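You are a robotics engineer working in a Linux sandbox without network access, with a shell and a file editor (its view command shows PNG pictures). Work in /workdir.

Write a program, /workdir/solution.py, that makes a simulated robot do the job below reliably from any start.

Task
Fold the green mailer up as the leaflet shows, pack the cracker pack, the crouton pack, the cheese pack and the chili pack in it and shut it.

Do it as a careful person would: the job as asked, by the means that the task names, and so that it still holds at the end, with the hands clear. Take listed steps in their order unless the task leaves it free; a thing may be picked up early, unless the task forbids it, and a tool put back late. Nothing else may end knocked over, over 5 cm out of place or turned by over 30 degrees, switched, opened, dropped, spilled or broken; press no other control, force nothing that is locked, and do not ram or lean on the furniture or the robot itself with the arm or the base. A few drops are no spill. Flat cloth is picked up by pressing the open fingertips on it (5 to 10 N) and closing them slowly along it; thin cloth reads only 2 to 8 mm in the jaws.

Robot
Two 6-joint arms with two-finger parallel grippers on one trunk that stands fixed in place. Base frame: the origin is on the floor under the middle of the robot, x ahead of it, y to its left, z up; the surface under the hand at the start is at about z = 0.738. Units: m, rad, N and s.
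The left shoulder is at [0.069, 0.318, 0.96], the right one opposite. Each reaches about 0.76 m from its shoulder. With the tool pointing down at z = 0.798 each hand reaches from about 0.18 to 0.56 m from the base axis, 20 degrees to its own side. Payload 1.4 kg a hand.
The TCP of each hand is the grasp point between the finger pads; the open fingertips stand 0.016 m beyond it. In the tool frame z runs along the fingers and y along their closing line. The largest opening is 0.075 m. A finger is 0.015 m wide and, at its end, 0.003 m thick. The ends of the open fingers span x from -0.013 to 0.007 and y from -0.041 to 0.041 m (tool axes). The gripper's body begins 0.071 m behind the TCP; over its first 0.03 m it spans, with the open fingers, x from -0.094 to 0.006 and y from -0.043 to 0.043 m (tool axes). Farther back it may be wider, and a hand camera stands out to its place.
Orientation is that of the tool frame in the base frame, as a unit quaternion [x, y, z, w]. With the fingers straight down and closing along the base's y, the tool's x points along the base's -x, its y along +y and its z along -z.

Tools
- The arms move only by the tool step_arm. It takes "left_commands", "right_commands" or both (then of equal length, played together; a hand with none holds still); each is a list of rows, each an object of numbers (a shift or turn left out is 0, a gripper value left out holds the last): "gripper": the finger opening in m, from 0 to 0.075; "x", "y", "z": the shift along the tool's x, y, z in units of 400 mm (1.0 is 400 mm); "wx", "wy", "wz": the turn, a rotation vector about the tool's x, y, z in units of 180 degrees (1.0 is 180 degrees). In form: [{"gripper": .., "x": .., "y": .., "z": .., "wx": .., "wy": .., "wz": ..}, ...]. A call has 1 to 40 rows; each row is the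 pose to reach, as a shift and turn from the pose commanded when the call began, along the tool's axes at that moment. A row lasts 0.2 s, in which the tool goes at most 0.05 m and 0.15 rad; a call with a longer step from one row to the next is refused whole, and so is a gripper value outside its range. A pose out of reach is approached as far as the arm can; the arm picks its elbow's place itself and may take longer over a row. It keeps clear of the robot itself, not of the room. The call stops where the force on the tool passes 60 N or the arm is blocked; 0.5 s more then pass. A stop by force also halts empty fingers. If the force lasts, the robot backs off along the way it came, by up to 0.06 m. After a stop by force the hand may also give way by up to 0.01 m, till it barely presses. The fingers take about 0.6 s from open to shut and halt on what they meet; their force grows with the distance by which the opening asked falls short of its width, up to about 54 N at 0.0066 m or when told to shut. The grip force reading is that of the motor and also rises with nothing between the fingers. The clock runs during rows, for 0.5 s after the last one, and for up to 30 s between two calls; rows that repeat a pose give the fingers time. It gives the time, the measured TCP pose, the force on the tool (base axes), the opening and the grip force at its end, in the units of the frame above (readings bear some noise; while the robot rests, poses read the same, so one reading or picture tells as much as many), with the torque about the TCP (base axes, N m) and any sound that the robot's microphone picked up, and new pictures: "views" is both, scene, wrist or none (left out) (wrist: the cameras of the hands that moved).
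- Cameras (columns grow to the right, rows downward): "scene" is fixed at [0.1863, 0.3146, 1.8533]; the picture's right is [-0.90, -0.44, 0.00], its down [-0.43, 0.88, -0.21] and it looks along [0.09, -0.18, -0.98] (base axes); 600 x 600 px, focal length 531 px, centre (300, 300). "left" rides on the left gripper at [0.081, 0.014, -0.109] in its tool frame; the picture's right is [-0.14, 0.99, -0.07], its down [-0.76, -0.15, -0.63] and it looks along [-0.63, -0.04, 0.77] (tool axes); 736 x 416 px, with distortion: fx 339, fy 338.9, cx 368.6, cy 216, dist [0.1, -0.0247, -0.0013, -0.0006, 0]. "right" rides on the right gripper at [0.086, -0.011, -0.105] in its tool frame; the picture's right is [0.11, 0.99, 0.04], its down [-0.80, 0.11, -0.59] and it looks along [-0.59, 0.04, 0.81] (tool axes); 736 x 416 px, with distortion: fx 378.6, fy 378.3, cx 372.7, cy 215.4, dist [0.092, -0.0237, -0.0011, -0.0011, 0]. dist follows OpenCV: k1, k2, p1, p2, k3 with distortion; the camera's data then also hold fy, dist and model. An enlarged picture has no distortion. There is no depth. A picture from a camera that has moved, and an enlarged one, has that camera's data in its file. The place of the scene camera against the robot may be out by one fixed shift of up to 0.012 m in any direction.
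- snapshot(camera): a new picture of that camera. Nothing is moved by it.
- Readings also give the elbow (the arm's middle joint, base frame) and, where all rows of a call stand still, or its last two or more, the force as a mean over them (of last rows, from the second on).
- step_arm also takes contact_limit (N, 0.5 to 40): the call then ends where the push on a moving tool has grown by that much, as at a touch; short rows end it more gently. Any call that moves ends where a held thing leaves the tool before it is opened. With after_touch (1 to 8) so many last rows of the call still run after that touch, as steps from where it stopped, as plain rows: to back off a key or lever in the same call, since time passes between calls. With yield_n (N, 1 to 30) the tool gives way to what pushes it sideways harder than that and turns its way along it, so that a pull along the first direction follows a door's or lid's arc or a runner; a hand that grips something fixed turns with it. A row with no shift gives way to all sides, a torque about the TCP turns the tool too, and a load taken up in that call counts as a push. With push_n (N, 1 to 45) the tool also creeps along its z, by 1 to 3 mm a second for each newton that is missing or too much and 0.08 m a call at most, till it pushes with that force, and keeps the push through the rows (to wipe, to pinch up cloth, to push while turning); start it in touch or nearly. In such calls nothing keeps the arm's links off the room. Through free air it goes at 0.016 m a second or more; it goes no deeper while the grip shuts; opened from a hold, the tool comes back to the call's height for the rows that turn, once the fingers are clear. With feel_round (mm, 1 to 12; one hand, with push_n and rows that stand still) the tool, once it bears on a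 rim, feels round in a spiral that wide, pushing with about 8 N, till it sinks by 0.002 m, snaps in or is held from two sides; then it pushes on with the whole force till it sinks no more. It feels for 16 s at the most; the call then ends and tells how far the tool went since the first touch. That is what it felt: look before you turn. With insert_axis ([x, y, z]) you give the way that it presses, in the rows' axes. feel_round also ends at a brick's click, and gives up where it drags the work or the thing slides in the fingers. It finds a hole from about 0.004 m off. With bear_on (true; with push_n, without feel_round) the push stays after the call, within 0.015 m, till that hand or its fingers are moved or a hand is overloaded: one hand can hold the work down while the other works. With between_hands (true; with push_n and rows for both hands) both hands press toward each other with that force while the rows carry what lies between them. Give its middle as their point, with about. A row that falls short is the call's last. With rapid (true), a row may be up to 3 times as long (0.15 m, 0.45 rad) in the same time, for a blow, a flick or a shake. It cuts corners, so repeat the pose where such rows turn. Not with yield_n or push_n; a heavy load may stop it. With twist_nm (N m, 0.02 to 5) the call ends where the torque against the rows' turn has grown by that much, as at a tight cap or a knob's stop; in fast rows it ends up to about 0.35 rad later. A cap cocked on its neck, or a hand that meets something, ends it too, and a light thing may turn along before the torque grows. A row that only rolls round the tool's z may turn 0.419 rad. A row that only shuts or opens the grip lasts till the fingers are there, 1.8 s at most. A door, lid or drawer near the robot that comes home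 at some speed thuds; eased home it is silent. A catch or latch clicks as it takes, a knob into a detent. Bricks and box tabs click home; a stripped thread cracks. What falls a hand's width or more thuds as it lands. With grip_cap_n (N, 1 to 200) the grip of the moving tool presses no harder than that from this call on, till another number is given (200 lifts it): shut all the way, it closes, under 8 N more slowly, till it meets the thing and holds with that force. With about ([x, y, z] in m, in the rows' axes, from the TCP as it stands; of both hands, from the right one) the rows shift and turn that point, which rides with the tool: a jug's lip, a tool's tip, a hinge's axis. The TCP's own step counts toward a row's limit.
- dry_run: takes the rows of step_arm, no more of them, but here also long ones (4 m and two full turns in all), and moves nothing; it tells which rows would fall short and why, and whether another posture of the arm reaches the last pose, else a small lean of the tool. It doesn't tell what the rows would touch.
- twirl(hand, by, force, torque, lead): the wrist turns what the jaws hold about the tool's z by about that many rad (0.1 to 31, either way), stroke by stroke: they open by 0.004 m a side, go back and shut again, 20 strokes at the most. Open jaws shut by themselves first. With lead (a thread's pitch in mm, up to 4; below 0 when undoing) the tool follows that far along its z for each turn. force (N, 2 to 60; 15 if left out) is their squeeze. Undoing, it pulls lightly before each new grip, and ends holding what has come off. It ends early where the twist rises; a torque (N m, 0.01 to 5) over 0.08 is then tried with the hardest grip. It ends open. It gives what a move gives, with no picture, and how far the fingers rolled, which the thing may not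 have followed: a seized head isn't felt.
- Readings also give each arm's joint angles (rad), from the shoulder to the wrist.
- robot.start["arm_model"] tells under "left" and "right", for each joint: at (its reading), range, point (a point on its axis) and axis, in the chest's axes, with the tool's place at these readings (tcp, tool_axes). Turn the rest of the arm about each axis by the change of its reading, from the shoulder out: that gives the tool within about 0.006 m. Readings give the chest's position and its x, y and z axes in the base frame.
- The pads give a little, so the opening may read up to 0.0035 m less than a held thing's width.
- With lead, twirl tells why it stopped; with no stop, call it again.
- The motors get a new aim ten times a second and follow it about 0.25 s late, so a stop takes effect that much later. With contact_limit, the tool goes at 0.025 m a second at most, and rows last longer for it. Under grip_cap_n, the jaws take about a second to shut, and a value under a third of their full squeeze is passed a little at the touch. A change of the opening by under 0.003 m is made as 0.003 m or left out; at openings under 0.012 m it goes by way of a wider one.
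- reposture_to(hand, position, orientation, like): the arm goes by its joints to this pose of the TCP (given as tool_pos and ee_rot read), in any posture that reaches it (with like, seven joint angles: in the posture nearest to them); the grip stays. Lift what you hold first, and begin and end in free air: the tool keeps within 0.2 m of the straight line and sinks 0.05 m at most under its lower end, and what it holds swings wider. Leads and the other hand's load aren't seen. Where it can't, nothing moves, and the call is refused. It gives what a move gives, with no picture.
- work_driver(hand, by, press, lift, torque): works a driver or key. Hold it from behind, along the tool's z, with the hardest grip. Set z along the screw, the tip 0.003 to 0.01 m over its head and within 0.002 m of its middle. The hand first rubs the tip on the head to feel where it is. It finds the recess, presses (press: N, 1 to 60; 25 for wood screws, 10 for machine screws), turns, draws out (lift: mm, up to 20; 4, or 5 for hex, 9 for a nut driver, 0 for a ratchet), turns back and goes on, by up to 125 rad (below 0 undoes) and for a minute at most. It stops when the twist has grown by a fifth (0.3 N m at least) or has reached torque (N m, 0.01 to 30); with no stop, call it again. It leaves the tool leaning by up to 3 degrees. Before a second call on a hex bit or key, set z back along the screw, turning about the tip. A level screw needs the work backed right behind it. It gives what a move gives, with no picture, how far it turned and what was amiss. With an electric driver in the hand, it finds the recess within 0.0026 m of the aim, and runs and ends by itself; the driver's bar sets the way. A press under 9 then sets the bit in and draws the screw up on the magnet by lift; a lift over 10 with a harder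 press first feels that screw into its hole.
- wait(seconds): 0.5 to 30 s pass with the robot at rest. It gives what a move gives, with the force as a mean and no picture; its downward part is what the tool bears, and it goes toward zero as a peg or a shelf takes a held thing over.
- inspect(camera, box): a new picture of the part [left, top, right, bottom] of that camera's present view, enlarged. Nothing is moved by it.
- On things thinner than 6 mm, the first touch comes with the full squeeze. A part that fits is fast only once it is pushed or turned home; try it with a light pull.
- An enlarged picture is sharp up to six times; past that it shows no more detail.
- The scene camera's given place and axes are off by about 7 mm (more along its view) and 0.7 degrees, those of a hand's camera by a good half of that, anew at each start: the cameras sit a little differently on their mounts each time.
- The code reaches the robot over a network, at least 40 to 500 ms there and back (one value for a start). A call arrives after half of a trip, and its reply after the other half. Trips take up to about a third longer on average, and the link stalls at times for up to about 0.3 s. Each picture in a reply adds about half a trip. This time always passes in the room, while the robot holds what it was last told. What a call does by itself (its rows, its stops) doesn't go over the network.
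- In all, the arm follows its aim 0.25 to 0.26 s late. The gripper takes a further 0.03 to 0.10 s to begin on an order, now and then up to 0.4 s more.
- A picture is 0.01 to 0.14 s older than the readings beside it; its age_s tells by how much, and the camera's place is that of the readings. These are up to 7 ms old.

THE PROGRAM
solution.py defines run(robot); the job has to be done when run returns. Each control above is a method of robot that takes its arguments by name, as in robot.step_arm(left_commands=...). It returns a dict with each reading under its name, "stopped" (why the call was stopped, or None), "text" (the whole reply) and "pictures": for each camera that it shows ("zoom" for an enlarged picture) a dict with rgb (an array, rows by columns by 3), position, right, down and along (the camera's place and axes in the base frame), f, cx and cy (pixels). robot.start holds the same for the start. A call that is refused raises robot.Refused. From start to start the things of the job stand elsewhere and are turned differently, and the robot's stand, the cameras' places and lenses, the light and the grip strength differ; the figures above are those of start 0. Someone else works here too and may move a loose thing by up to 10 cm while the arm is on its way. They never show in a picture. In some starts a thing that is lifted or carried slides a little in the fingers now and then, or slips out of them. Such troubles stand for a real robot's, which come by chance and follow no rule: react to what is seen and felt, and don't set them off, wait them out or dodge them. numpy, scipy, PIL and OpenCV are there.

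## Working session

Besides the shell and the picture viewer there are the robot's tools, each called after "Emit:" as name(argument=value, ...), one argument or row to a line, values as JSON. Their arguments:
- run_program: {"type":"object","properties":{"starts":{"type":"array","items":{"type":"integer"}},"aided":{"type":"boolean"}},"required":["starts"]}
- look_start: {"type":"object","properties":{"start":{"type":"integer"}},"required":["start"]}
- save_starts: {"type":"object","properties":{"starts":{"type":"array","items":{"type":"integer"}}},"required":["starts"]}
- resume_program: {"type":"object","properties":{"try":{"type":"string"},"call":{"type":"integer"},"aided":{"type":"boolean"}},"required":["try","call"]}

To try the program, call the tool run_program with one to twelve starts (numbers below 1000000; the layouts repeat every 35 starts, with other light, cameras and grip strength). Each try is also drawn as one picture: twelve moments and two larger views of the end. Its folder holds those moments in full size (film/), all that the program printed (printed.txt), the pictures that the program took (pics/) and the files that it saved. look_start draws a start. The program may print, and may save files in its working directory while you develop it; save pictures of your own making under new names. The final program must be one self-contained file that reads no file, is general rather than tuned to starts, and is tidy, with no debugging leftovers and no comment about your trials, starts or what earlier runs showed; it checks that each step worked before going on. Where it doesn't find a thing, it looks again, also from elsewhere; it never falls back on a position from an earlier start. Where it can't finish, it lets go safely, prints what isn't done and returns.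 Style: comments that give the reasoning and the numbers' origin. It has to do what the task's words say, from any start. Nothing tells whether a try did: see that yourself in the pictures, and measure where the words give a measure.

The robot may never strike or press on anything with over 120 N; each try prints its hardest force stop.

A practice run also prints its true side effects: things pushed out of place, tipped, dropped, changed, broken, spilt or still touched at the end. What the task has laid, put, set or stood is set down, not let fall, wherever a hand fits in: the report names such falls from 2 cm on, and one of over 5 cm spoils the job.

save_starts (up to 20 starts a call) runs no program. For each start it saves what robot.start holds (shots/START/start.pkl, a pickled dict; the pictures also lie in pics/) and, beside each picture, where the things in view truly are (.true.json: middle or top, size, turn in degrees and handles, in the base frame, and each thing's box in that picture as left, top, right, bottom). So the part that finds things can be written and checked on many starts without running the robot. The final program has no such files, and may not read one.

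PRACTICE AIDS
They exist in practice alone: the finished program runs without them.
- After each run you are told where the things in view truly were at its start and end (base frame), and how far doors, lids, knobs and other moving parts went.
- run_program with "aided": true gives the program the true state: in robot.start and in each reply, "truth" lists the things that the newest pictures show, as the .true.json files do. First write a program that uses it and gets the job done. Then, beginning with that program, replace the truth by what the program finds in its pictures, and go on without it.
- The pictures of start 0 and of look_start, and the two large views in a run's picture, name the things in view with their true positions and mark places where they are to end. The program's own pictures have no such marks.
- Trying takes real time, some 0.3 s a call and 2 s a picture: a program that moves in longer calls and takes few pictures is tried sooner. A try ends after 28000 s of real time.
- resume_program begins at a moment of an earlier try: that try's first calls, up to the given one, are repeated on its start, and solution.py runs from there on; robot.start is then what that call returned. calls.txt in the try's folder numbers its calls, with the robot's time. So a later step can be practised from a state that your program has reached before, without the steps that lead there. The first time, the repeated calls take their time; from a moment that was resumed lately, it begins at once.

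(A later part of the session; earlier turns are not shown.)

```bash
cd /workdir; cat src/d_fold.py
```

```text
# ---------------------------------------------------------------- folding

# Postures of the hand that holds: its lean, how far that is toward the lid, and its roll.
LOW, LEANING, HIGH, STEEP, OUTWARD = (50, 0, 0), (40, 0, 0), (29, 0, 0), (20, 0, 90), (37, 0, 90)
BOARD_GRIP = 50


class Crease:
    """The circle about a crease, in the mailer's frame: out along the flat panel, then up."""

    def __init__(self, centre, out, length, up=UP):
        self.centre, self.out, self.up = np.array(centre, float), np.array(out, float), up
        self.length = length

    def along(self, angle):
        return cos(angle) * self.out + sin(angle) * self.up

    def at(self, angle, radius, behind=0.0):
        return self.centre + radius * self.along(angle) - behind * self.along(angle + 90)

    def angle_of(self, point):
        way = point - self.centre
        return (heading((way @ self.out, way @ self.up)) + 90) % 360 - 90

    def push(self, angle, radius, rest=0.0):
        """The force that folds it this far from where it rests. A new crease is a spring for 13
        degrees, a folded one for more; past that it yields at 1.2 N mm per mm of its length."""
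        share = np.clip((angle - rest) / (13 + 0.8 * rest), 0, 1)
        return 1.2 * self.length / radius * share * self.along(angle + 90)


def front_crease(x):
    return Crease((x, -64, 1.5), (0, -1, 0), 200)


class Folder(Bench):
    """Folds the tray. Card springs back by nearly half, so what has to stand by itself is
    folded well past its place; and the light blank is held down for every fold."""

    def look(self, sides=(LEFT, RIGHT), target=None, also=(), **ranges):
        """Measures where the mailer stands and the named creases, each within its range."""
        self.withdraw(target, sides)
        return self.measure([self.rig.view(side) for side in sides], also, **ranges)

    def measure(self, views, also=(), **ranges):
        ranges = {name.replace("_", " "): span for name, span in ranges.items()}
        angles = [dict(zip(ranges, values)) for values in product(
            *(np.arange(low, high + 1, 3.0 * len(ranges)) for low, high in ranges.values()))]

        def fit(mailer):
            mailer = mailer.scanned(views, angles, 4).fitted(views, STANCE + tuple(ranges) + also, (8, 4))
            return mailer.scanned(views, angles, 2).fitted(views, STANCE + tuple(ranges) + also, (4, 2))

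        fits = [fit(self.mailer)]
        # A true fit leaves a doubt of 0.1 at most. With more, the mailer may have been moved.
        if fits[0].doubt(views) > 0.13:
            stances = [{name: self.mailer[name] + d for name, d in zip(STANCE, by)}
                       for by in product(range(-120, 121, 30), range(-120, 121, 30), range(-40, 41, 20))]
            fits.append(fit(self.mailer.scanned(views, stances, 12).fitted(views, STANCE, (12, 8))))
        self.mailer = min(fits, key=lambda mailer: mailer.mismatch(views))
        return views

    def square(self, x):
        """The stance square before the robot at this distance, or as near as the table allows."""
        ahead, aside, _ = self.table.ahead
        return dict(x=max(x, 68 + (self.table.edge + 100 * abs(aside)) / ahead), y=0, yaw=-90)

    def hold_down(self, side, point, posture, press=20, tilt=0):
        """Presses the board down at this point, the hand leaning out of the other's way."""
        lean, toward, roll = side * np.array(posture)
        axes = rx(tilt) @ rz(toward) @ ry(lean) @ downward(roll - toward - 90)
        for _ in range(4):
            aim = self.mailer.aim((*point, BOARD), axes, pace=10)
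            self.come_down(side, *[replace(aim, force=-f * UP) for f in (0, 3, press)], height=110)
            self.look([-side])
            if np.linalg.norm(self.mailer.at(*point, BOARD) - aim.tip) < 20:
                return
            self.let_go(side)
            self.look()
        raise Trouble("the mailer won't stay under the hand that holds it")

    def pinch(self, side):
        """Shuts the fingers where they are; tells whether there is board between them."""
        arm = self.arms[side]
        self.rig.go(side, *[replace(arm.aim, grip=0)] * 2, grip_cap_n=BOARD_GRIP)
        return 0.8 < arm.width < 8

    def let_go(self, side):
        arm = self.arms[side]
        if 0.8 < arm.width < 20:
            eased = Aim(*arm.place())
            self.rig.go(side, eased, replace(eased, grip=25))
        if arm.aim.tip[2] < self.mailer["z"] + 150:
            self.lift_off(side, 110 * UP)
        self.withdraw(sides=[side])

    def braced(self, side, *aims, **options):
        """Leads a hand through its aims while the other, which holds the mailer, pushes back:
        the mailer slides under less than a third of the force that presses it down."""
        hold = self.arms[-side].aim
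        backing = [replace(hold, force=hold.force * UP - aim.force * (0.7, 0.7, 0)) for aim in aims]
        return self.rig.move({side: aims, -side: backing}, **options)

    def grip(self, side, aim_at, lead=0, **ranges):
        """Grips a raised panel at aim_at(), coming the last lead mm along the fingers. After a
        miss, it measures the mailer anew."""
        for _ in range(3):
            ready = replace(aim_at(), grip=36 + lead / 4, pace=10)
            before = ready.shifted(-lead * ready.axes[:, 2])
            self.come_down(side, before, ready, height=65 - lead / 2)
            if self.pinch(side):
                return
            self.rig.go(side, ready, before)
            self.let_go(side)
            self.look([side], **ranges)
        raise Trouble("the mailer won't be gripped")

    def prise(self, side, crease, radius, rest, axes):
        """Lifts a panel that lies (nearly) flat, so that it keeps a gap to get under.

        No finger fits under it. The jaws open, and the outer finger's pad, which grips twice as
        well as its back, pushes on the edge toward the crease and takes it up by friction."""
        def aim(angle, push=6.0, down=0.0, back=0):
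            force = bool(push) * crease.push(angle, radius, rest) - push * crease.along(angle)
            return self.mailer.aim(crease.at(angle, radius + back) - pad - depth * UP, axes,
                                   force - down * UP, grip=74, pace=6)

        axes = turn(np.radians(5) * np.cross(UP, crease.out)) @ axes   # the other finger clears
        pad = 37 * axes[:, 1] * np.sign(axes[:, 1] @ crease.out)
        depth = crease.at(rest, radius)[2]
        self.come_down(side, *[aim(rest, 0, 2.5, 7)] * 3, height=45)
        self.braced(side, *[aim(rest, down=down) for down in (2.5, 1, 1)],
                    *map(aim, np.arange(rest + 4, 50, 4)), aim(50), aim(50, 0))
        self.lift_off(side, self.mailer.axes @ (35 * crease.out + 30 * UP))

    def tip_up(self, side, crease, angle):
        """Starts a crease that is too stiff to be prised. The other hand holds the panel down,
        and this one, which grips the mailer, tips all the rest up about the crease."""
        def aim(tilt, share=0):
            spin = turn(np.radians(tilt) * self.mailer.axes @ np.cross(crease.out, UP))
            return replace(level, tip=pivot + spin @ (level.tip - pivot), axes=spin @ level.axes,
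                           force=self.mailer.axes @ crease.push(tilt, lever) * share)

        level, pivot = self.arms[side].aim, self.mailer.at(*crease.centre)
        lever = (self.mailer.local(level.tip) - crease.centre) @ crease.out
        while angle > 35 and self.arms[side].margin(aim(angle, 1)) < 0:
            angle -= 2
        rest = 0.6 * (angle - 12)
        self.rig.go(side, *[aim(tilt, 1) for tilt in np.linspace(0, angle, 8)], *[aim(angle, 1)] * 4,
                    aim((angle + rest) / 2, 0.5), aim(rest + 3))
        self.lift_off(-side, self.mailer.axes @ (70 * -side, 0, 70))
        self.rig.go(side, *map(aim, np.linspace(rest, 0, 4)))
        for hand in (-side, side):
            self.let_go(hand)

    def fold_over(self, side, crease, radius, axes, opening, rest, goal):
        """Pushes a panel that stands off the table over to the goal: with the side of the shut
        fingers or, if they have an opening, with the outer one's pad."""
        def aim(a, point, force, pace):
            grip = opening * np.interp(a, (45, 95), (1, 0.4))
            return self.mailer.aim(point - (grip / 2 or -3) * crease.out, axes, force, grip=grip, pace=pace)

        def under(a, back=0):
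            """The fingertip hangs past the edge, and pushes against it while it could slip."""
            against = np.interp(a, (35, 65), (2 + crease.length / radius, 0)) * (rest < 45)
            force = crease.push(a, radius, rest) - against * crease.along(a)
            return aim(a, crease.at(a, radius) + (1 + back) * crease.out + depth * axes[:, 2],
                       force * (not back), 10)

        def over(a, gain=1.0):
            return aim(a, crease.at(a, lever, 1.5), gain * crease.push(a, lever, rest), 8)

        lever = radius - 16
        depth = min(crease.at(rest, radius)[2], 16)
        before = under(rest, 9 + 0.2 * rest)
        self.come_down(side, before, before, *map(under, np.arange(rest, 85, 10)),
                       *[over(a, 0.8) for a in np.linspace(95, goal, 6)], height=45)
        # The arm is a soft spring, so the force is trimmed till the fingertip is where it belongs.
        gain = 0.8
        for _ in range(3):
            reached = crease.angle_of(self.mailer.local(self.arms[side].place()[0]))
            lag = np.radians(crease.angle_of(self.mailer.local(over(goal).tip)) - reached) * lever
            gain = np.clip(gain + 0.3 * lag / np.linalg.norm(crease.push(goal, lever)), 0, 3)
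            self.rig.go(side, *[over(goal, gain)] * 5)
        self.rig.go(side, *[over(a, gain * share) for a, share in ((goal - 20, 0.6), (100, 0.2))],
                    under(70, 12), under(70, 20).shifted(35 * UP, pace=30))

    def stand_up(self, name, side, fold, wanted, goals, also=(), target=None):
        """Folds a panel of the held blank, by fold(rest, goal), till it stands at the wanted
        angle by itself. If the farthest goal leaves it short, the next steps draw it upright."""
        goal = goals[0]
        for _ in range(10):
            rest = self.mailer[name]
            if rest >= (wanted if goal < goals[1] else 58):
                self.let_go(-side)
                return
            if rest > 58:
                goal = min(goal + 1.6 * (wanted + 3 - rest), goals[1])
            fold(rest, goal)
            self.look([side], target, also, **{name: (0, 110)})
        raise Trouble(f"the {name} won't stay folded")

    def back_ear(self, side):
        def fold(rest, goal):
            # From 11 degrees on, its edge stands high enough for a fingertip to pass under.
            if rest > 11:
                self.fold_over(side, crease, 59.5, ry(15 * side) @ axes, 0, rest, goal)
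            else:
                self.prise(side, crease, 59.5, max(rest, 0), axes)

        crease = Crease((100 * side, 86, 1.5), (side, 0, 0), 59)
        # On a far table the hands reach only if they lean toward the robot.
        tilt = np.interp(self.mailer["x"], (380, 500), (0, 31))
        axes = rx(tilt) @ downward(-90)
        # The second time, the holding hand has to keep clear of the ear that stands already.
        self.hold_down(-side, *(((0, 86), LEANING) if side == LEFT else ((-55, 86), STEEP)), tilt=tilt)
        self.stand_up(SIDE_NAME[side] + " back ear", side, fold, 80, (155, 168),
                      target=self.mailer.at(*crease.at(100, 60)))

    def ear_aim(self, side, angle, lean, press=0, **more):
        """The grip on a back ear with the back wall at this angle, leaning toward the robot."""
        # The grip's middle is 56 mm from the crease, 52 degrees ahead of the wall.
        crease = Crease((100 * side, 64, 1.5), (0, 1, 0), 200)
        axes = rx(lean) @ downward(-90)
        tip = crease.at(angle + 52, 56) + axes @ (4, 0, 12)
        return self.mailer.aim(tip, axes, -press * UP, pace=7, **more)

    def ear_lean(self, angle):
        """The least lean at which both hands reach, and keep their sloping side off the lid."""
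        for lean in np.arange(max(angle - 56, -15), 28, 3):
            if all(arm.margin(self.ear_aim(side, angle, lean).shifted(up * UP)) > 0.1
                   for side, arm in self.arms.items() for up in (0, 110)):
                break
        return lean

    def grip_wall(self, side, out, lean, press):
        """Holds the front wall upright: pushed outward even lightly, it would lose some fold."""
        def aim(angle=None, down=0):
            angle = angle or self.mailer["front wall"]
            axes = rx(90 - angle) @ ry(lean * side) @ downward(90 * side - 90)
            return self.mailer.aim(front_crease(out * side).at(angle, 37), axes, -down * UP, pace=10)

        self.grip(side, aim, front_wall=(40, 110))
        self.rig.go(side, aim(88), aim(88, press))

    def start_crease(self, name, side, crease, hold, take, angle):
        """Tips the mailer up by the hand on this side till the panel stays raised. It keeps 0.6
        of what it is folded past 12 degrees; half of it will do, less 3 for the soft arm."""
        for more in (0, 4, 7):
            self.hold_down(-side, *hold)
            take()
            self.tip_up(side, crease, angle + more)
            self.look(**{name: (0, 50)})
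            if self.mailer[name] > (angle - 12) / 2 - 4:
                return
        raise Trouble(f"the {name} won't come off the table")

    def front_wall(self):
        self.start_crease("front wall", LEFT, Crease((0, -64, 1.5), (0, 1, 0), 200), ((25, -80), OUTWARD),
                          partial(self.grip, LEFT, lambda: self.ear_aim(LEFT, 0, self.ear_lean(0))), 54)
        # With the jaws open, the hand stays 40 mm farther from the robot's chest.
        fold = partial(self.fold_over, LEFT, front_crease(-40), 62.4, ry(-25) @ downward(180), 74)
        self.hold_down(RIGHT, (8, 5), HIGH, 24)
        # Past 137 degrees its ears would meet the flat side walls.
        self.stand_up("front wall", LEFT, fold, 75, (135, 137))

    def front_ear(self, side):
        """Sweeps the ear round against the standing wall, which the other hand grips."""
        def sweep(rest, goal):
            def aim(angle, share=1.0):
                return self.mailer.aim(crease.at(angle, 42, 5), axes,
                                       share * crease.push(angle, 42, rest), pace=9)

            stands, wall = self.mailer["front wall"], front_crease(100 * side)
            crease = Crease(wall.at(stands, 20), (side, 0, 0), 59, wall.along(stands + 90))
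            # Leaning outward by 43 degrees sets the fingers' sloping edge upright.
            axes = rx(90 - stands) @ ry(43 * side) @ downward(90 * side - 90)
            self.come_down(side, aim(rest - 30), *map(aim, np.linspace(rest - 20, goal, 14)), height=75)
            self.rig.go(side, *[aim(goal)] * 10)
            self.rig.go(side, *[aim(a, (a - 80) / 100) for a in np.linspace(goal, 60, 6)],
                        aim(50).shifted(75 * UP, force=0 * UP, pace=30))

        self.grip_wall(-side, 25, 32, 10)
        self.mailer["front wall"] = 88
        self.look([side], also=("front wall",))
        self.stand_up(SIDE_NAME[side] + " front ear", side, sweep, 80, (152, 180), ("front wall",))
        self.look(also=("front wall",))

    def lift_side(self, side):
        self.square_up(35, min(self.mailer["x"], WORK_X), ())    # never toward the leaflet
        self.start_crease(SIDE_NAME[side] + " outer wall", -side,
                          Crease((103.2 * side, 0, 1.5), (-side, 0, 0), 130), ((130 * side, 20), LOW, 18),
                          partial(self.grip_wall, -side, 50, 40, 0), 45)

    def back_wall(self):
        """Both hands turn the back wall up by its ears, and the right one stays to hold it: with
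        its ears in, this wall can't be folded past upright. False if an ear escaped them."""
        angle = start = min(self.mailer["back wall"], 80)
        while angle < 86:
            # A stroke turns the hands to a lean of 38 degrees, midway between front ears and lid.
            lean = self.ear_lean(angle)
            for side, arm in self.arms.items():
                ready = self.ear_aim(side, angle, lean, grip=30)
                if angle == start:
                    self.come_down(side, ready, height=45)
                else:
                    loose = replace(arm.aim, force=0 * UP)
                    self.rig.go(side, loose, replace(loose, grip=30), ready, ready)
                if not self.pinch(side):
                    return False
                self.rig.go(side, self.ear_aim(side, angle, lean, 4))
            turns = np.linspace(0, min(38 - lean, 88 - angle), 6)
            if angle > 30:      # once the lid is off the table, they draw the mailer straight
                self.mailer.update(self.square(WORK_X))
            self.rig.move({side: [self.ear_aim(side, angle + a, lean + a, 4) for a in turns]
                           for side in self.arms})
            angle, lean = angle + turns[-1], lean + turns[-1]
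        # In a light grip the ears can turn, so they come down on the floor and don't tip it.
        for press, cap in ((6, 12), (4, BOARD_GRIP)):
            self.rig.move({side: [self.ear_aim(side, 91, lean + 93 - angle, press)] * 4
                           for side in self.arms}, grip_cap_n=cap)
        pinned = self.pin_ears()
        self.let_go(LEFT)
        self.look([LEFT], back_wall=(40, 95), front_wall=(70, 95))
        return pinned and self.mailer["back wall"] > 70

    def ease_back(self, side, crease, gauge, start):
        """Turns a hand about the crease till the angle gauge(tip, axes) is 4 degrees less than at
        the joint readings start. Friction swallows small moves, so it goes by the readings."""
        arm, pivot = self.arms[side], self.mailer.at(*crease.centre)
        for _ in range(12):
            lack = wrap(gauge(*arm.place(start)) - 4 - gauge(*arm.place()))
            if abs(lack) < 0.8:
                break
            spin = turn(np.radians(np.clip(lack, -2, 2)) * self.mailer.axes @ np.cross(crease.out, UP))
            self.rig.go(side, *[replace(arm.aim, tip=pivot + spin @ (arm.aim.tip - pivot),
                                        axes=arm.aim.axes if arm.aim.grip else spin @ arm.aim.axes)] * 2)

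    def pin_ears(self):
        """The right hand holds both walls: its rail bears the front ear down, and its fingertips
        grip the back one. A side wall closes only between walls at 85 to 90 degrees, so each is
        turned till its ears stand on the floor, at 92, and eased back from there."""
        def aim(angle, press):
            # The rail's edge lies on the ear 18 mm from the wall: 63 mm from the wall's crease
            # and 17 degrees ahead of it.
            axes = rx(53) @ downward(-90)
            return self.mailer.aim(front.at(angle + 17, 63) - axes @ RAIL, axes,
                                   -press * front.along(min(angle, 90) + 10), grip=30, pace=5, at=RAIL)

        def by_rail(tip, axes):
            return front.angle_of(self.mailer.local(tip + axes @ RAIL))

        def by_grip(_, axes):
            return back.angle_of(back.centre + axes[:, 2] @ self.mailer.axes)

        front, back = front_crease(99), Crease((-100, 64, 1.5), (0, 1, 0), 200)
        arm, stands, upright = self.arms[RIGHT], self.mailer["front wall"], self.arms[LEFT].read
        loose = replace(arm.aim, force=0 * UP)
        self.rig.go(RIGHT, loose, replace(loose, grip=30), aim(stands, 0).shifted(8 * UP),
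                    aim(stands, 7), aim(stands, 7), aim(98, 7), aim(98, 7))
        self.ease_back(RIGHT, front, by_rail, arm.read)
        self.ease_back(LEFT, back, by_grip, upright)
        return self.pinch(RIGHT)

    def roll_side(self, side):
        """Raises the outer wall, rolls the inner one over the ears and squeezes its tabs home.

        The shut hand comes under the flap tilted, and opens as it lifts, so that its upper finger
        folds the inner wall over. Then it turns upright about the lower finger, which backs the
        outer wall, and slides down."""
        def aim(out, up, tilt, grip, inward, down, **more):
            axes = ry(tilt * side) @ rx(47) @ downward(-90)      # leaning clear of the lid
            tip = np.array([side * (103.2 + out), 25, up]) + side * grip / 2 * axes[:, 1]
            return self.mailer.aim(tip, axes, (-side * inward, 0, -down), grip=grip, pace=7, **more)

        def bear(opening, press):
            return aim(opening / 2 - 3.4 if opening < 10 else 2, 12, 0, opening, 0, press, at=RAIL)

        path = [aim(*row) for row in (
            (160, 12, 50, 0, 0, 0), (112, 12, 50, 0, 0.5, 0), (90, 55, 50, 0, 1, -0.8),
            (65, 62, 50, 36, 1.5, -0.5), (45, 50, 50, 60, 2, 0), (2, 48, 50, 60, 2.5, 1.5),
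            (2, 48, 35, 50, 2.5, 2.5), (2, 46, 20, 45, 2, 3.5), (2, 35, 10, 42, 1.5, 3.5),
            (2, 20, 0, 42, 1.5, 2))]
        clicks = self.rig.clicks
        self.come_down(side, path[0], height=80)
        self.braced(side, *path)
        for press in (22, 27, 32):
            self.braced(side, *[bear(42, press)] * 3, *[bear(opening, 15) for opening in (36, 30, 24, 18, 0, 0, 0, 0)], *[bear(0, 4)] * 3, grip_cap_n=BOARD_GRIP)
            self.braced(side, *[bear(0, press + 3)] * 4, *[bear(20, press + 3)] * 3, grip_cap_n=4)
            if self.rig.clicks > clicks:
                self.rig.go(side, bear(0, 10), bear(0, 10), grip_cap_n=BOARD_GRIP)
                self.mailer.update({f"{SIDE_NAME[side]} {part}": 90 for part in (
                    "outer wall", "wall top", "inner wall", "front ear", "back ear")})
                return True
        self.braced(side, *path[::-1])
        self.lift_off(side, 90 * UP)
        return False

    def loose_walls(self, *sides):
        return tuple(f"{SIDE_NAME[side]} {part}" for side in sides
                     for part in ("outer wall", "wall top", "inner wall"))

    def left_wall(self):
        """Sets the back wall up and locks it with the left wall, on which the left hand stays."""
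        for _ in range(3):
            self.look(also=self.loose_walls(LEFT, RIGHT) + ("front wall",), back_wall=(0, 75))
            if self.back_wall() and self.roll_side(LEFT):
                self.mailer.update({"front wall": 88, "back wall": 88})
                self.let_go(RIGHT)
                return
            for side in self.arms:
                self.let_go(side)
        raise Trouble("the left wall's tabs won't click home")

    def right_wall(self):
        for _ in range(3):
            self.look([RIGHT], also=self.loose_walls(RIGHT)[1:] + ("lid",), right_outer_wall=(0, 60))
            if self.roll_side(RIGHT):
                for side in self.arms:
                    self.let_go(side)
                self.look(also=("lid",))
                return
        raise Trouble("the right wall's tabs won't click home")

    def square_up(self, tolerance, x=WORK_X, also=("lid",)):
        """Draws the mailer back into place by its front wall, if a corner is that far off."""
        def aim(mailer, **more):
            return mailer.aim((-35, -64, 42), ry(-32) @ downward(180), pace=8, **more)

        for _ in range(3):
            goal = self.mailer.but(self.square(x))
            if all(np.linalg.norm(goal.at(end, 64, 0) - self.mailer.at(end, 64, 0)) < tolerance
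                   for end in (-100, 100)):
                return
            self.come_down(LEFT, aim(self.mailer, grip=36), height=55)
            if self.pinch(LEFT):
                self.rig.go(LEFT, aim(goal), aim(goal))
                self.mailer = goal
            self.let_go(LEFT)
            self.look(also=also)

    def fold_tray(self):
        self.back_ear(LEFT)
        self.back_ear(RIGHT)
        self.front_wall()
        self.front_ear(LEFT)
        self.front_ear(RIGHT)
        self.lift_side(LEFT)
        self.lift_side(RIGHT)
        self.left_wall()
        self.right_wall()
```

```bash
cd /workdir; cat src/e_pack.py src/f_shut.py; cat dev/full.py
```

```text
# ---------------------------------------------------------------- packing

class Packer(Folder):
    """Lays the packs flat in the tray, their lengths along it: the larger two at the back and
    the smaller two before them. That leaves room at the walls for the lid's wings and flap."""

    def berth(self, pack, side, column, held_off):
        """The aim that sets the pack down, which is held this far off its middle.

        The hand leans toward the robot, or its wrist would meet the standing lid: in the back
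        row by tilting the pack on its front edge. Neighbours are 8 mm apart."""
        if pack["endwise"]:
            return self.mailer.aim((37 * column, held_off - 21, BOARD + 5), rx(20) @ downward(-90))
        x = (pack["length"] / 2 + 4) * column - held_off * side
        tip = (x, 57 - pack["width"], BOARD) + rx(20) @ (0, pack["width"] / 2, 5)
        return self.mailer.aim(tip, rx(20) @ ry(20 * side) @ downward(90 * side - 90))

    def held_off(self, side):
        """How far the middle of the pack, held level, lies from the fingertips toward the camera."""
        tip, axes = self.arms[side].place()
        for seen in packs_in(self.rig.view(side), tip[2] - 5):
            off = seen.at(0, 0, 5) - tip
            if np.linalg.norm(off) < 25:
                return off @ rz(heading(axes[:, 0]))[:, 0]
        return 0.0

    def stow(self, pack, column):
        """Carries the pack to its berth and marks it as stowed, unless it slips out on the way."""
        def hover(x, **more):
            tip = self.mailer.at(x, -25 * pack["endwise"], 88)
            return replace(self.berth(pack, side, column, 0), tip=tip, pace=25, **more)

        side, hold = self.pick(pack, [(20, pack["endwise"])])
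        arm = self.arms[side]
        level = self.mailer.axes @ rx(0 if pack["endwise"] else -20) @ self.mailer.axes.T
        beside = replace(hover(210 * side), axes=level @ hover(0).axes)
        rise = 80 if distance(pack, self.mailer) < 200 else 25
        if not self.carry(pack, side, arm.aim.shifted(rise * UP), replace(beside, swing=True), beside):
            return
        off = self.held_off(side)
        if not self.carry(pack, side, *[hover(40 * column)] * 2):
            return
        self.measure([self.rig.view(hand) for hand in self.arms])
        berth = self.berth(pack, side, column, off)
        if not self.carry(pack, side, hover(40 * column),
                          *[berth.shifted(self.mailer.axes @ (0, -6, 28), pace=15)] * 2):
            return
        self.rig.settle(side)
        self.set_down(side, berth, arm.width + 12)
        self.rig.go(side, hover(40 * column, grip=arm.aim.grip), hover(190 * side, grip=arm.aim.grip))
        pack["x"], pack["y"], _ = berth.tip + off * berth.axes[:, 0]
        pack.update(yaw=self.mailer["yaw"], stowed=True)

    def covers_floor(self, pack, views):
        """Whether some view shows mostly other than green board where the pack is to lie."""
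        shapes = [pack.draw(view) * view.free for view in views]
        return any(np.sum(shape * (1 - view.mask)) > 0.55 * shape.sum() > 100
                   for shape, view in zip(shapes, views))

    def put_in(self, pack, column):
        for _ in range(6):
            pack["stowed"] = False
            if not self.in_tray(pack):
                self.square_up(45)
            try:
                self.stow(pack, column)
            except Trouble:
                if self.load or not self.in_tray(pack):
                    raise
                print("A pack slipped over the tray and can't be taken up again; it stays where it fell.")
                pack["fallen"] = True
            for side in self.arms:
                self.let_go(side)
            views = self.look(also=("lid",))
            if pack["fallen"] or pack["stowed"] and self.covers_floor(pack, views):
                return
        raise Trouble("a pack won't stay in the fingers")

    def pack_up(self):
        self.packs.sort(key=lambda pack: -pack["length"] * pack["width"])
        for endwise, row in enumerate((self.packs[:2], self.packs[2:])):
            for column, pack in zip((LEFT, RIGHT), sorted(row, key=lambda pack: -pack["y"])):
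                pack["endwise"] = endwise
                self.put_in(pack, column)


# ---------------------------------------------------------------- shutting

RIM = 66.0                             # the height of the tray's walls
HINGE = Crease((0, 64, 64.6), UP, 184, np.array([0.0, -1.0, 0.0]))      # of the lid
SHUT_X = 460       # any nearer, the hands that turn the lid would bring their cameras to the chest


def flap_edge(lid, flap):
    """The middle of the tuck flap's free edge at these angles."""
    return HINGE.at(lid, 124.6) + 58 * HINGE.along(lid + flap)


def flat_on(lean):
    """Axes of the left hand that turn its fingers' flat side to the tray, leaning off it."""
    return rx(lean) @ ry(-35) @ downward(180)


class Closer(Packer):
    """Shuts the lid with its wings and its tuck flap inside. The right hand holds the mailer,
    and the left one works near it, or the mailer would swivel."""

    def wing_aim(self, side, wing, lid, press=0, **more):
        """The aim that grips a wing by its corner. The hand stands 38 degrees off the crease, which
        its sloping side must not cross, and leans 77 at most, or its camera meets the table."""
        folded = rx(lid) @ rz(-side * wing)
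        axes = folded @ ry(min(38, 77 - lid) * side) @ downward(90 * side - 90)
        tip = HINGE.centre + (92.2 * side, 0, 0) + folded @ (40 * side, 0, 90) + axes @ (3, 0, 10)
        return self.mailer.aim(tip, axes, -press * UP, pace=6, **more)

    def take_wing(self, side):
        name = SIDE_NAME[side] + " lid wing"
        self.grip(side, lambda: self.wing_aim(side, self.mailer[name], self.mailer["lid"]),
                  lid=(0, 40), **{name: (0, 90)})
        return self.mailer[name]

    def leave_wing(self, side):
        eased = Aim(*self.arms[side].place(), pace=8)
        self.rig.go(side, eased, replace(eased, grip=20))
        self.rig.go(side, *[eased.shifted(self.mailer.axes @ by, grip=20) for by in (
            (0, -32, 10), (50 * side, -32, 15), (110 * side, -20, 70))])

    def wings_in(self):
        """Both hands fold the wings and by them bring the lid half down, where they enter the
        tray. The right one stays, as the lid would spring up again."""
        def both(*rows, **options):
            self.rig.move({side: [self.wing_aim(side, max(wing, start[side]), *row) for wing, *row in rows]
                           for side in self.arms}, **options)

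        for _ in range(3):
            self.square_up(20)
            start = {side: self.take_wing(side) for side in (RIGHT, LEFT)}
            both(*[(wing, 0, 0.5) for wing in np.linspace(0, 95, 9)])
            self.mailer.update({"left lid wing": 89, "right lid wing": 89}, **self.square(SHUT_X))
            both((95, 0), (95, 0, 1), (95, 10, 2), (95, 20, 2), (95, 30, 3))
            # For the last of the way the grip is light, so that the wings can turn in it.
            both((95, 30, 3), (94, 40, 4), *[(92, 52, 5)] * 10, grip_cap_n=5)
            self.pinch(RIGHT)
            self.leave_wing(LEFT)
            self.look([LEFT], lid=(0, 70))
            # A wing that comes down on a wall stops the lid before 30 degrees.
            if self.mailer["lid"] > 36:
                return
            self.leave_wing(RIGHT)
            self.look(lid=(0, 40), left_lid_wing=(30, 90), right_lid_wing=(30, 90))
        raise Trouble("the lid's wings won't enter the tray")

    def lid_aim(self, lid, press, x=60):
        """The right fingertips bear on the lid. Pushing straight down they would slide off it,
        and square to it they would shove the mailer away; so they push in between."""
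        return self.mailer.aim(HINGE.at(lid, 98, 2) + (x, 0, 0), ry(40) @ downward(-90),
                               press * HINGE.along(150 + lid / 3), pace=5)

    def lower_lid(self):
        """Half open, the lid is too steep to be pressed on. So the left hand draws it down by
        its flap, and only then hands it over to the right fingertips."""
        def aim(lid, press=0):
            slope = lid - max(lid - 46, 0) * 0.3      # a flap bent ahead would tip the mailer
            tip = HINGE.at(lid, 124.6) + 30 * HINGE.along(slope) + (-45, 0, 0)
            return self.mailer.aim(tip, rx(slope) @ ry(-25) @ downward(180), -press * UP, pace=6)

        self.grip(LEFT, lambda: aim(self.mailer["lid"] - 2), 52, lid=(30, 70))
        self.leave_wing(RIGHT)
        self.rig.go(LEFT, *[aim(lid, 3) for lid in np.linspace(self.mailer["lid"], 70, 4)])
        self.look([RIGHT], lid=(50, 85))
        self.come_down(RIGHT, *[self.lid_aim(self.mailer["lid"] - 2, f) for f in (0, 3, 3)], height=75)
        loose = Aim(*self.arms[LEFT].place(), pace=10)
        self.rig.go(LEFT, loose, replace(loose, grip=50), loose.shifted(-52 * loose.axes[:, 2], grip=50),
                    loose.shifted(self.mailer.axes @ (-100, -45, 60), grip=50, pace=25))

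    def bend_flap(self):
        """The right hand presses the lid home, and the left one bends the flap down over the
        front wall, which breaks its crease."""
        def aim(angle, share=1.3):      # an unbroken crease takes more than it yields at
            return self.mailer.aim(edge.at(angle, 40, 4), flat_on(10), share * edge.push(angle, 40), pace=6)

        edge = Crease((35, -65.5, 64), (0, -1, 0), 175, -UP)
        self.rig.go(RIGHT, *[self.lid_aim(a, 4) for a in np.linspace(self.mailer["lid"], 88, 4)],
                    *[self.lid_aim(90, 20)] * 3)
        self.look([LEFT], lid=(60, 92))
        self.come_down(LEFT, aim(-18), height=60)
        self.braced(LEFT, *map(aim, np.linspace(0, 60, 6)), aim(60), aim(60), aim(40, 0.4), aim(0))
        self.rig.go(LEFT, aim(-18).shifted(self.mailer.axes @ (-80, -40, 70), pace=20))
        self.withdraw(sides=[LEFT])
        self.rig.go(RIGHT, self.lid_aim(88, 3), self.lid_aim(72, 1), self.lid_aim(55, 0))
        self.let_go(RIGHT)

    def shoehorn(self):
        """Folds the flap under by its edge, with the side of the left fingers, and sets these just
        inside the front wall, where they will guide it down."""
        def aim(y, z, lean, push, lift=0.0):
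            return self.mailer.aim((38, y, z), flat_on(lean), (0, push, lift), pace=5)

        rim = self.mailer.aim((99, 0, RIM), ry(40) @ downward(-90), pace=10)
        self.rig.go(RIGHT, rim.shifted(rim.axes @ (0, 0, -70), swing=True, pace=40))
        self.come_down(RIGHT, *[replace(rim, force=-f * UP) for f in (0, 3, 25)], height=12)
        _, y, z = flap_edge(self.mailer["lid"], self.mailer["tuck flap"]) - (0, 4, 12)
        self.come_down(LEFT, aim(y - 18, z, 0, 0), height=60)
        # The crease yields at 3.7 N square to the flap's edge; end on, it takes more at first.
        push = 3.4
        self.braced(LEFT, aim(y, z, 0, 2), aim(y + 8, z - 2, 0, 5.5, -1), aim(-78, 82, 10, 4.2))
        for _ in range(4):
            self.braced(LEFT, *[aim(-50, 78, 17, push, 0.3)] * 2)
            lag = -50 - self.mailer.local(self.arms[LEFT].place()[0])[1]
            if lag < 2.5:
                break
            push += min(0.25 * lag, 2)
        self.braced(LEFT, aim(-50, 60, 17, push, -0.5), *[aim(-51, 48, 17, push - 1, -1.5)] * 2,
                    *[aim(-55, 48, 22, 0, -1)] * 3)
        self.lift_off(RIGHT, self.mailer.axes @ (40, 0, 100))

    def tuck_in(self):
        self.shoehorn()
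        # At 72 degrees the flap is 20 mm down in the tray, and the fingers must make room.
        self.come_down(RIGHT, *[self.lid_aim(*row) for row in (
            (56, 0), (62, 4), (68, 6), (72, 7), (72, 7))], height=45)
        horn = self.arms[LEFT].aim
        self.rig.go(LEFT, horn.shifted(self.mailer.axes @ (0, -12, 40), force=2 * UP),
                    horn.shifted(self.mailer.axes @ (-70, -35, 90), pace=25))
        self.rig.go(RIGHT, self.lid_aim(82, 7), *[self.lid_aim(90, 9)] * 3)
        self.let_go(RIGHT)

    def shut(self):
        self.wings_in()
        self.lower_lid()
        self.bend_flap()
        self.look(lid=(40, 85), tuck_flap=(5, 50))
        for _ in range(6):
            # The lid stays down past 80 degrees only if the flap is in the tray and holds it.
            tucked = self.mailer["lid"] > 80
            if tucked:
                self.come_down(RIGHT, *[self.lid_aim(a, f, 0) for a, f in (
                    (78, 0), (88, 4), (90, 15), (90, 15))], height=50)
                self.let_go(RIGHT)
            else:
                self.tuck_in()
            self.look(lid=(35, 95), tuck_flap=(20, 100))
            if tucked and self.mailer["lid"] > 87:
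                return
        raise Trouble("the lid won't stay shut")


# ---------------------------------------------------------------- the job

class Job(Closer):
    def steps(self):
        return [("finding the mailer and the packs", self.survey),
                ("laying the mailer out", self.lay_out),
                ("folding the mailer up", self.fold_tray),
                ("packing the four packs", self.pack_up),
                ("shutting the lid", self.shut)]

    def give_up(self):
        """Puts back what is held and takes the hands away, as far as they can still be moved."""
        for side in self.arms:
            with suppress(Trouble, self.rig.robot.Refused):
                if self.load and self.load[0] == side:
                    home = self.load[1]
                    self.rig.go(side, self.arms[side].aim.shifted(80 * UP), home.shifted(80 * UP, swing=True))
                    self.set_down(side, home, 75)
                self.let_go(side)


def run(robot):
    job = Job(robot)
    steps = job.steps()
    for done, (_, step) in enumerate(steps):
        try:
            step()
        except (Trouble, robot.Refused) as trouble:
            job.give_up()
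            print(f"Stopped, as {trouble}. Not done: {', '.join(what for what, _ in steps[done:])}.")
            return
    print("The mailer is folded, packed and shut.")
def main(job):
    if not DRY: trace(job,globals().get('ZOOMS',()))
    S=[('survey',job.survey),('laid',job.lay_out),('beL',partial(job.back_ear,LEFT)),('beR',partial(job.back_ear,RIGHT)),('fw',job.front_wall)]
    S+=[(n+'LR'[s>0],partial(f,s)) for n,f in(('fe',job.front_ear),('ls',job.lift_side)) for s in(LEFT,RIGHT)]
    S+=[('lw',job.left_wall),('tray',job.right_wall),('packed',job.pack_up),('shut',job.shut)]
    first=[n for n,_ in S].index(CK)+1 if CK else 0
    for n,f in S[first:]:
        t=time.time();f();check(job,n);log('REAL',n,round(time.time()-t))
        if n=='survey': tablemap(job,job.workplace())
        if n=='packed': packs(job)
        if n==globals().get('LAST'): break
SEQ={'lid':[46,66,90,90],'tuck flap':[30,90,90]}
```

```bash
cd /workdir; cat dev/sec.sh; cat dev/sum.sh; ls runs | tail -40; cat dev/hook.py
```

```text
#!/bin/bash
# sec.sh run_start from to : part of a log
sed -n "/CK $2 /,/CK $3 /p" runs/${1/_/_start}/log.txt | sed 's/out of reach, approached as far as the arm can//; s/the commanded pose is now the measured one//' | (if [ -n "$T" ]; then sed -E 's/ (bw|fw|[lr](be|fe|iw|ow|wt))=[-0-9?\/]*//g'; else cat; fi) | (if [ -n "$K" ]; then sed -E "s/ ($K)=[-0-9?\/]*//g"; else cat; fi) | grep -vE "${V:-^REAL}" | cut -c1-${W:-150}
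#!/bin/bash
# sum.sh run : one short block per start
for d in $(ls -d runs/$1_start* | sort -V); do echo "== ${d#runs/}: $(grep -oE '^CK [a-zA-Z]+ #[0-9]+' $d/log.txt | sed 's/CK //; s/ #/:/' | tr '\n' ' ') | $(grep -E '^(TROUBLE|real|[A-Za-z]*Error)' $d/log.txt | tr '\n' ' ' | cut -c1-170)"; grep -E '^   > ' $d/log.txt | grep -v 'heard: click' | sed -E 's/ hand ?: row.? [0-9, -]+ \(row [0-9]+: the arm would//; s/stopped in row [0-9]+ //; s/^   >//; s/; short by.*//; s/\[.*\]//' | cut -c1-70 | head -${N:-6} | tr '\n' ';'; echo; done
062_start2
062_start3
062_start5
062_start8
063_start1
064_start1
065_start1
066_start1
066_start10
066_start12
066_start17
066_start3
066_start5
067_start1
068_start3
069_start1
070_start11
070_start13
070_start14
070_start15
070_start16
070_start18
070_start4
070_start6
070_start7
070_start9
071_start9
072_start9
073_start9
074_start9
075_start9
076_start9
077_start9
078_start9
079_start11
079_start16
079_start7
079_start9
080_start11
080_start9
# ---------------- dev hooks
import pickle, base64, zlib, builtins, time, traceback, sys
np.set_printoptions(precision=1,suppress=True,linewidth=200)
_log=open('log.txt','w')
def log(*a): builtins.print(*a,file=_log,flush=True)
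DRY=False
ABBR=lambda n:''.join(w[0] for w in n.split())
class Proxy:
    def __init__(s,r,n=0):
        s.r=r;s.start=r.start;s.Refused=r.Refused;s.n=n;s.T={};s.fresh=[];s.take(r.start)
    def take(s,r):
        s.last=r if 'left_tool_pos' in r else s.last
        t=r.get('truth')
        if t:
            if isinstance(t,dict): t=t.get('things',t)
            for x in t: s.T[x['name']]=x
            s.fresh=[x['name'] for x in t]
    def __getattr__(s,name):
        def f(**k):
            s.n+=1
            try: r=getattr(s.r,name)(**k)
            except s.Refused as e: log('   > REFUSED',s.n,name,str(e)[:150]); raise
            s.take(r)
            if name in('step_arm','reposture_to'):
                for l in r['text'].split('\n'):
                    if l.strip() and not l.startswith(('t:','left_','right_','chest','left joints','right joints','stops so')): log('   >',s.n,l[:130])
            return r
        return f
def truth(job,tag=''):
    T=PX.T;m=job.mailer
    o='%s #%d t=%.0f est(%.1f %.1f %.1f) '%(tag,PX.n,PX.last['t'],m['x'],m['y'],m['yaw'])
    if 'green mailer' in PX.fresh: t=T['green mailer'];o+='d(%.1f %.1f %.1f %.1f) tilt%g '%(t['centre'][0]*1000-m['x'],t['centre'][1]*1000-m['y'],t['foot_top_z'][0]*1000-m['z'],wrap(t['yaw']-m['yaw']),t['tilt'])
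    for n in list(PANELS)[1:]:
        k='green mailer '+n;t=T[k]['now'] if k in PX.fresh else None
        if abs(m[n])>1 or abs(t or 0)>1: o+='%s=%s/%.0f '%(ABBR(n),'?' if t is None else '%.0f'%t,m[n])
    log(o)
def hand(job,side,tag=''):
    a=job.arms[side];p,R=a.place();m=job.mailer
    log('  ',tag,a.name[0],'tip',m.local(p),'off',(p-a.aim.tip)@m.axes,'F',np.array(PX.last[a.name+'_ft_force'])@m.axes,'w %.1f'%a.width)
def zoom(job,P=(0,0,40),size=380):
    if not hasattr(job,'_cam'): job._cam=job.rig.overview()
    v=job._cam;p=job.mailer.at(*P);u=v.pixels(p);h=min(size*v.lens[0,0]/((p-v.position)@v.axes[:,2])/2,299);u=np.clip(u,h,600-h)
    PX.inspect(camera='scene',box=[int(u[0]-h),int(u[1]-h),int(u[0]+h),int(u[1]+h)])
def plain(o):
    if isinstance(o,Thing): return ('T',type(o).__name__,dict(o))
    if isinstance(o,View): return ('O','View',dict(lens=o.lens,position=o.position,axes=o.axes))
    if isinstance(o,(Aim,Arm,Table)): return ('O',type(o).__name__,{k:plain(v) for k,v in vars(o).items() if k!='grid'})
    if isinstance(o,list): return [plain(x) for x in o]
    if isinstance(o,dict): return {k:plain(v) for k,v in o.items()}
    return o
def unplain(o):
    if isinstance(o,tuple) and len(o)==3 and isinstance(o[0],str):
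        c=globals()[o[1]]
        if o[0]=='T': return c(o[2])
        x=c.__new__(c);vars(x).update(unplain(o[2]));return x
    if isinstance(o,list): return [unplain(x) for x in o]
    if isinstance(o,dict): return {k:unplain(v) for k,v in o.items()}
    return o
def check(job,name):
    job.rig.wait(.5);job._t=PX.last['t']
    pickle.dump((PX.n,plain({k:v for k,v in vars(job).items() if k not in('rig','batches')})),open('ck_%s.pkl'%name,'wb'));truth(job,'CK '+name)
def begin(robot,cls):
    global PX,CK
    n,d=0,None
    if STATE and robot.start['t']>0:
        g=Rig(robot);C=[(c,)+pickle.loads(zlib.decompress(base64.b64decode(s))) for c,s in STATE]
        CK,n,d=min(C,key=lambda c:abs(c[2].get('_t',robot.start['t'])-robot.start['t'])+sum(abs(unplain(c[2]['arms'])[s].read-g.arms[s].read).sum() for s in g.arms));log('CK',CK,'resumed',n)
    PX=Proxy(robot,n);job=cls(PX)
    if d:
        vars(job).update(unplain(d));job.rig.arms=job.arms;[vars(a).setdefault('trim',np.zeros(6)) for a in job.arms.values()];job.table.grid=table_grid(job.mailer['z'])
    return job
_move=Rig.move
def _m(self,paths,**o):
    for s,p in paths.items():
        g=[self.arms[s].margin(a) for a in p]
        if min(g)<0: log('   > LIMIT',PX.n+1,SIDE_NAME[s],np.argmin(g),np.degrees(self.arms[s].command(p[int(np.argmin(g))])),sys._getframe(2).f_code.co_name)
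    return _move(self,paths,**o)
Rig.move=_m
def overlay(thing,views,name):
    ims=[]
    for v in views:
        d=thing.draw(v);x=v.rgb[...,::-1].copy();x[(d==1)&(v.mask<.5)&(v.known>0)]=(0,0,255);x[(d==0)&(v.mask>.5)&(v.known>0)]=(255,0,0);ims.append(x)
    H=max(i.shape[0] for i in ims);cv2.imwrite('ov_%03d_%s.jpg'%(PX.n,name),np.hstack([np.pad(i,((0,H-i.shape[0]),(0,0),(0,0))) for i in ims]))
def tablemap(job,goal):
    t=job.table;x=np.dstack([t.top*120]*3).astype(np.uint8)
    x[panel_at(job.mailer.local(t.grid))>=0]=(0,160,0);x[panel_at(goal.local(t.grid))>=0]+=np.uint8((100,0,0))
    a=t.grid@t.ahead;x[(abs(a-t.edge)<3)|(abs(a-t.leaflet)<3)]=(0,255,255)
    for p in job.packs: l=abs(p.local(t.grid));x[(l[...,0]<p['length']/2)&(l[...,1]<p['width']/2)]=(0,0,255)
    cv2.imwrite('map.png',x.transpose(1,0,2)[::-1,::-1])
    log('table yaw',t.yaw,'edge %.0f leaflet %.0f'%(t.edge,t.leaflet),'goal',goal['x'],goal['y'],goal['yaw'],'packs',[np.array([p[k] for k in('x','y','yaw','length','width')]).round() for p in job.packs])
def run(robot):
    job=begin(robot,Job if 'Job' in globals() else Folder);t=time.time()
    try: main(job)
    except Trouble as e: log('TROUBLE',e)
    except Exception: log(traceback.format_exc()[-700:])
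    log('real',round(time.time()-t),'cpu',round(time.process_time()))
def trace(job,zooms=(),size=330,P=(0,0,30)):
    """log truth after every move; zoom after moves made by the named functions"""
    mv=Rig.move
    def m(self,paths,**o):
        f=sys._getframe(1);f=f.f_back if f.f_code.co_name in('go','braced') else f
        if f.f_code.co_name=='come_down' and f.f_lineno-f.f_code.co_firstlineno>4: f=f.f_back
        r=mv(self,paths,**o);name=f.f_code.co_name
        if name not in('withdraw','calibrate','come_down','settle','lift_off'):
            s=list(paths)[0];a=job.arms[s];p=a.place()[0];M=job.mailer;T=PX.T
            o='  #%d %s:%d %s tip%s off%s w%.0f '%(PX.n,name,f.f_lineno-f.f_code.co_firstlineno,a.name[0],M.local(p).round().astype(int),((p-a.aim.tip)@M.axes).round().astype(int),a.width)
            o+='F%s '%push(job,s)
            if 'green mailer' in PX.fresh: t=T['green mailer'];d=M.local(np.array(t['centre'])*1000);o+='d(%.0f %.0f %.0f)%s '%(d[0],d[1],wrap(t['yaw']-M['yaw']),' TILT%d'%t['tilt'] if t['tilt'] else '')
            o+=' '.join('%s=%.0f'%(ABBR(n[13:]),T[n]['now']) for n in sorted(PX.fresh) if abs(T[n].get('now',0))>1)
            log(o.replace('[ ','[').replace('[ ','[').replace('   ',' ').replace('  ',' '))
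            if name in zooms: zoom(job,P,size)
        return r
    Rig.move=m
    lk=Folder.measure
    def look(self,*a,**k):
        t=time.process_time();m0=dict(self.mailer);v=lk(self,*a,**k)
        open('lk_%03d.pkz'%PX.n,'wb').write(zlib.compress(pickle.dumps(dict(prior=m0,post=dict(self.mailer),k=k,also=a[1:],T={n:PX.T[n] for n in PX.T},fresh=PX.fresh,views=[dict(lens=x.lens,position=x.position,axes=x.axes,mask=np.float16(x.mask),known=np.uint8(x.known),free=np.uint8(x.free),rgb=cv2.imencode('.jpg',x.rgb,[1,97])[1]) for x in v]))))
        truth(self,'LOOK %.1fs'%(time.process_time()-t));overlay(self.mailer,v,'look');return v
    Folder.measure=look
def push(job,s):
    a=job.arms[s];w=1/np.array([170,500,300,40,45,40.]);return (np.linalg.lstsq(a.chain(a.read,a.aim.at)[2]*w[:,None],w*JOINT_SPRING*(a.command(a.aim)-a.trim-a.read),rcond=None)[0]@job.mailer.axes).round(1)
def peek(job,side,P,size):
    if DRY: return
    v=job.rig.view(side);p=job.mailer.at(*P);u=v.pixels(p);h=size*v.lens[0,0]/((p-v.position)@v.axes[:,2])/2;u=np.clip(u,h,np.array(v.mask.shape[::-1])-h)
    return job.rig.view(side,[int(u[0]-h),int(u[1]-h),int(u[0]+h),int(u[1]+h)])
def ang(job,*names,z=True):
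    if DRY: return
    if z and any('green mailer '+n not in PX.fresh for n in names): zoom(job)
    log('   A',PX.n,*['%s=%.1f%s'%(ABBR(n),PX.T['green mailer '+n]['now'],'' if 'green mailer '+n in PX.fresh else '?') for n in names if 'green mailer '+n in PX.T])
def packs(job,tag=''):
    if DRY: return
    log('   P',PX.n,tag,*['%s%s %.0f t%.0f%s'%(n[:3],job.mailer.local(np.array(t['centre'])*1000).round().astype(int),wrap(t['yaw']-job.mailer['yaw'],180),t.get('tilt',0),'' if n in PX.fresh else '?') for n,t in sorted(PX.T.items()) if n.endswith('pack')])
```

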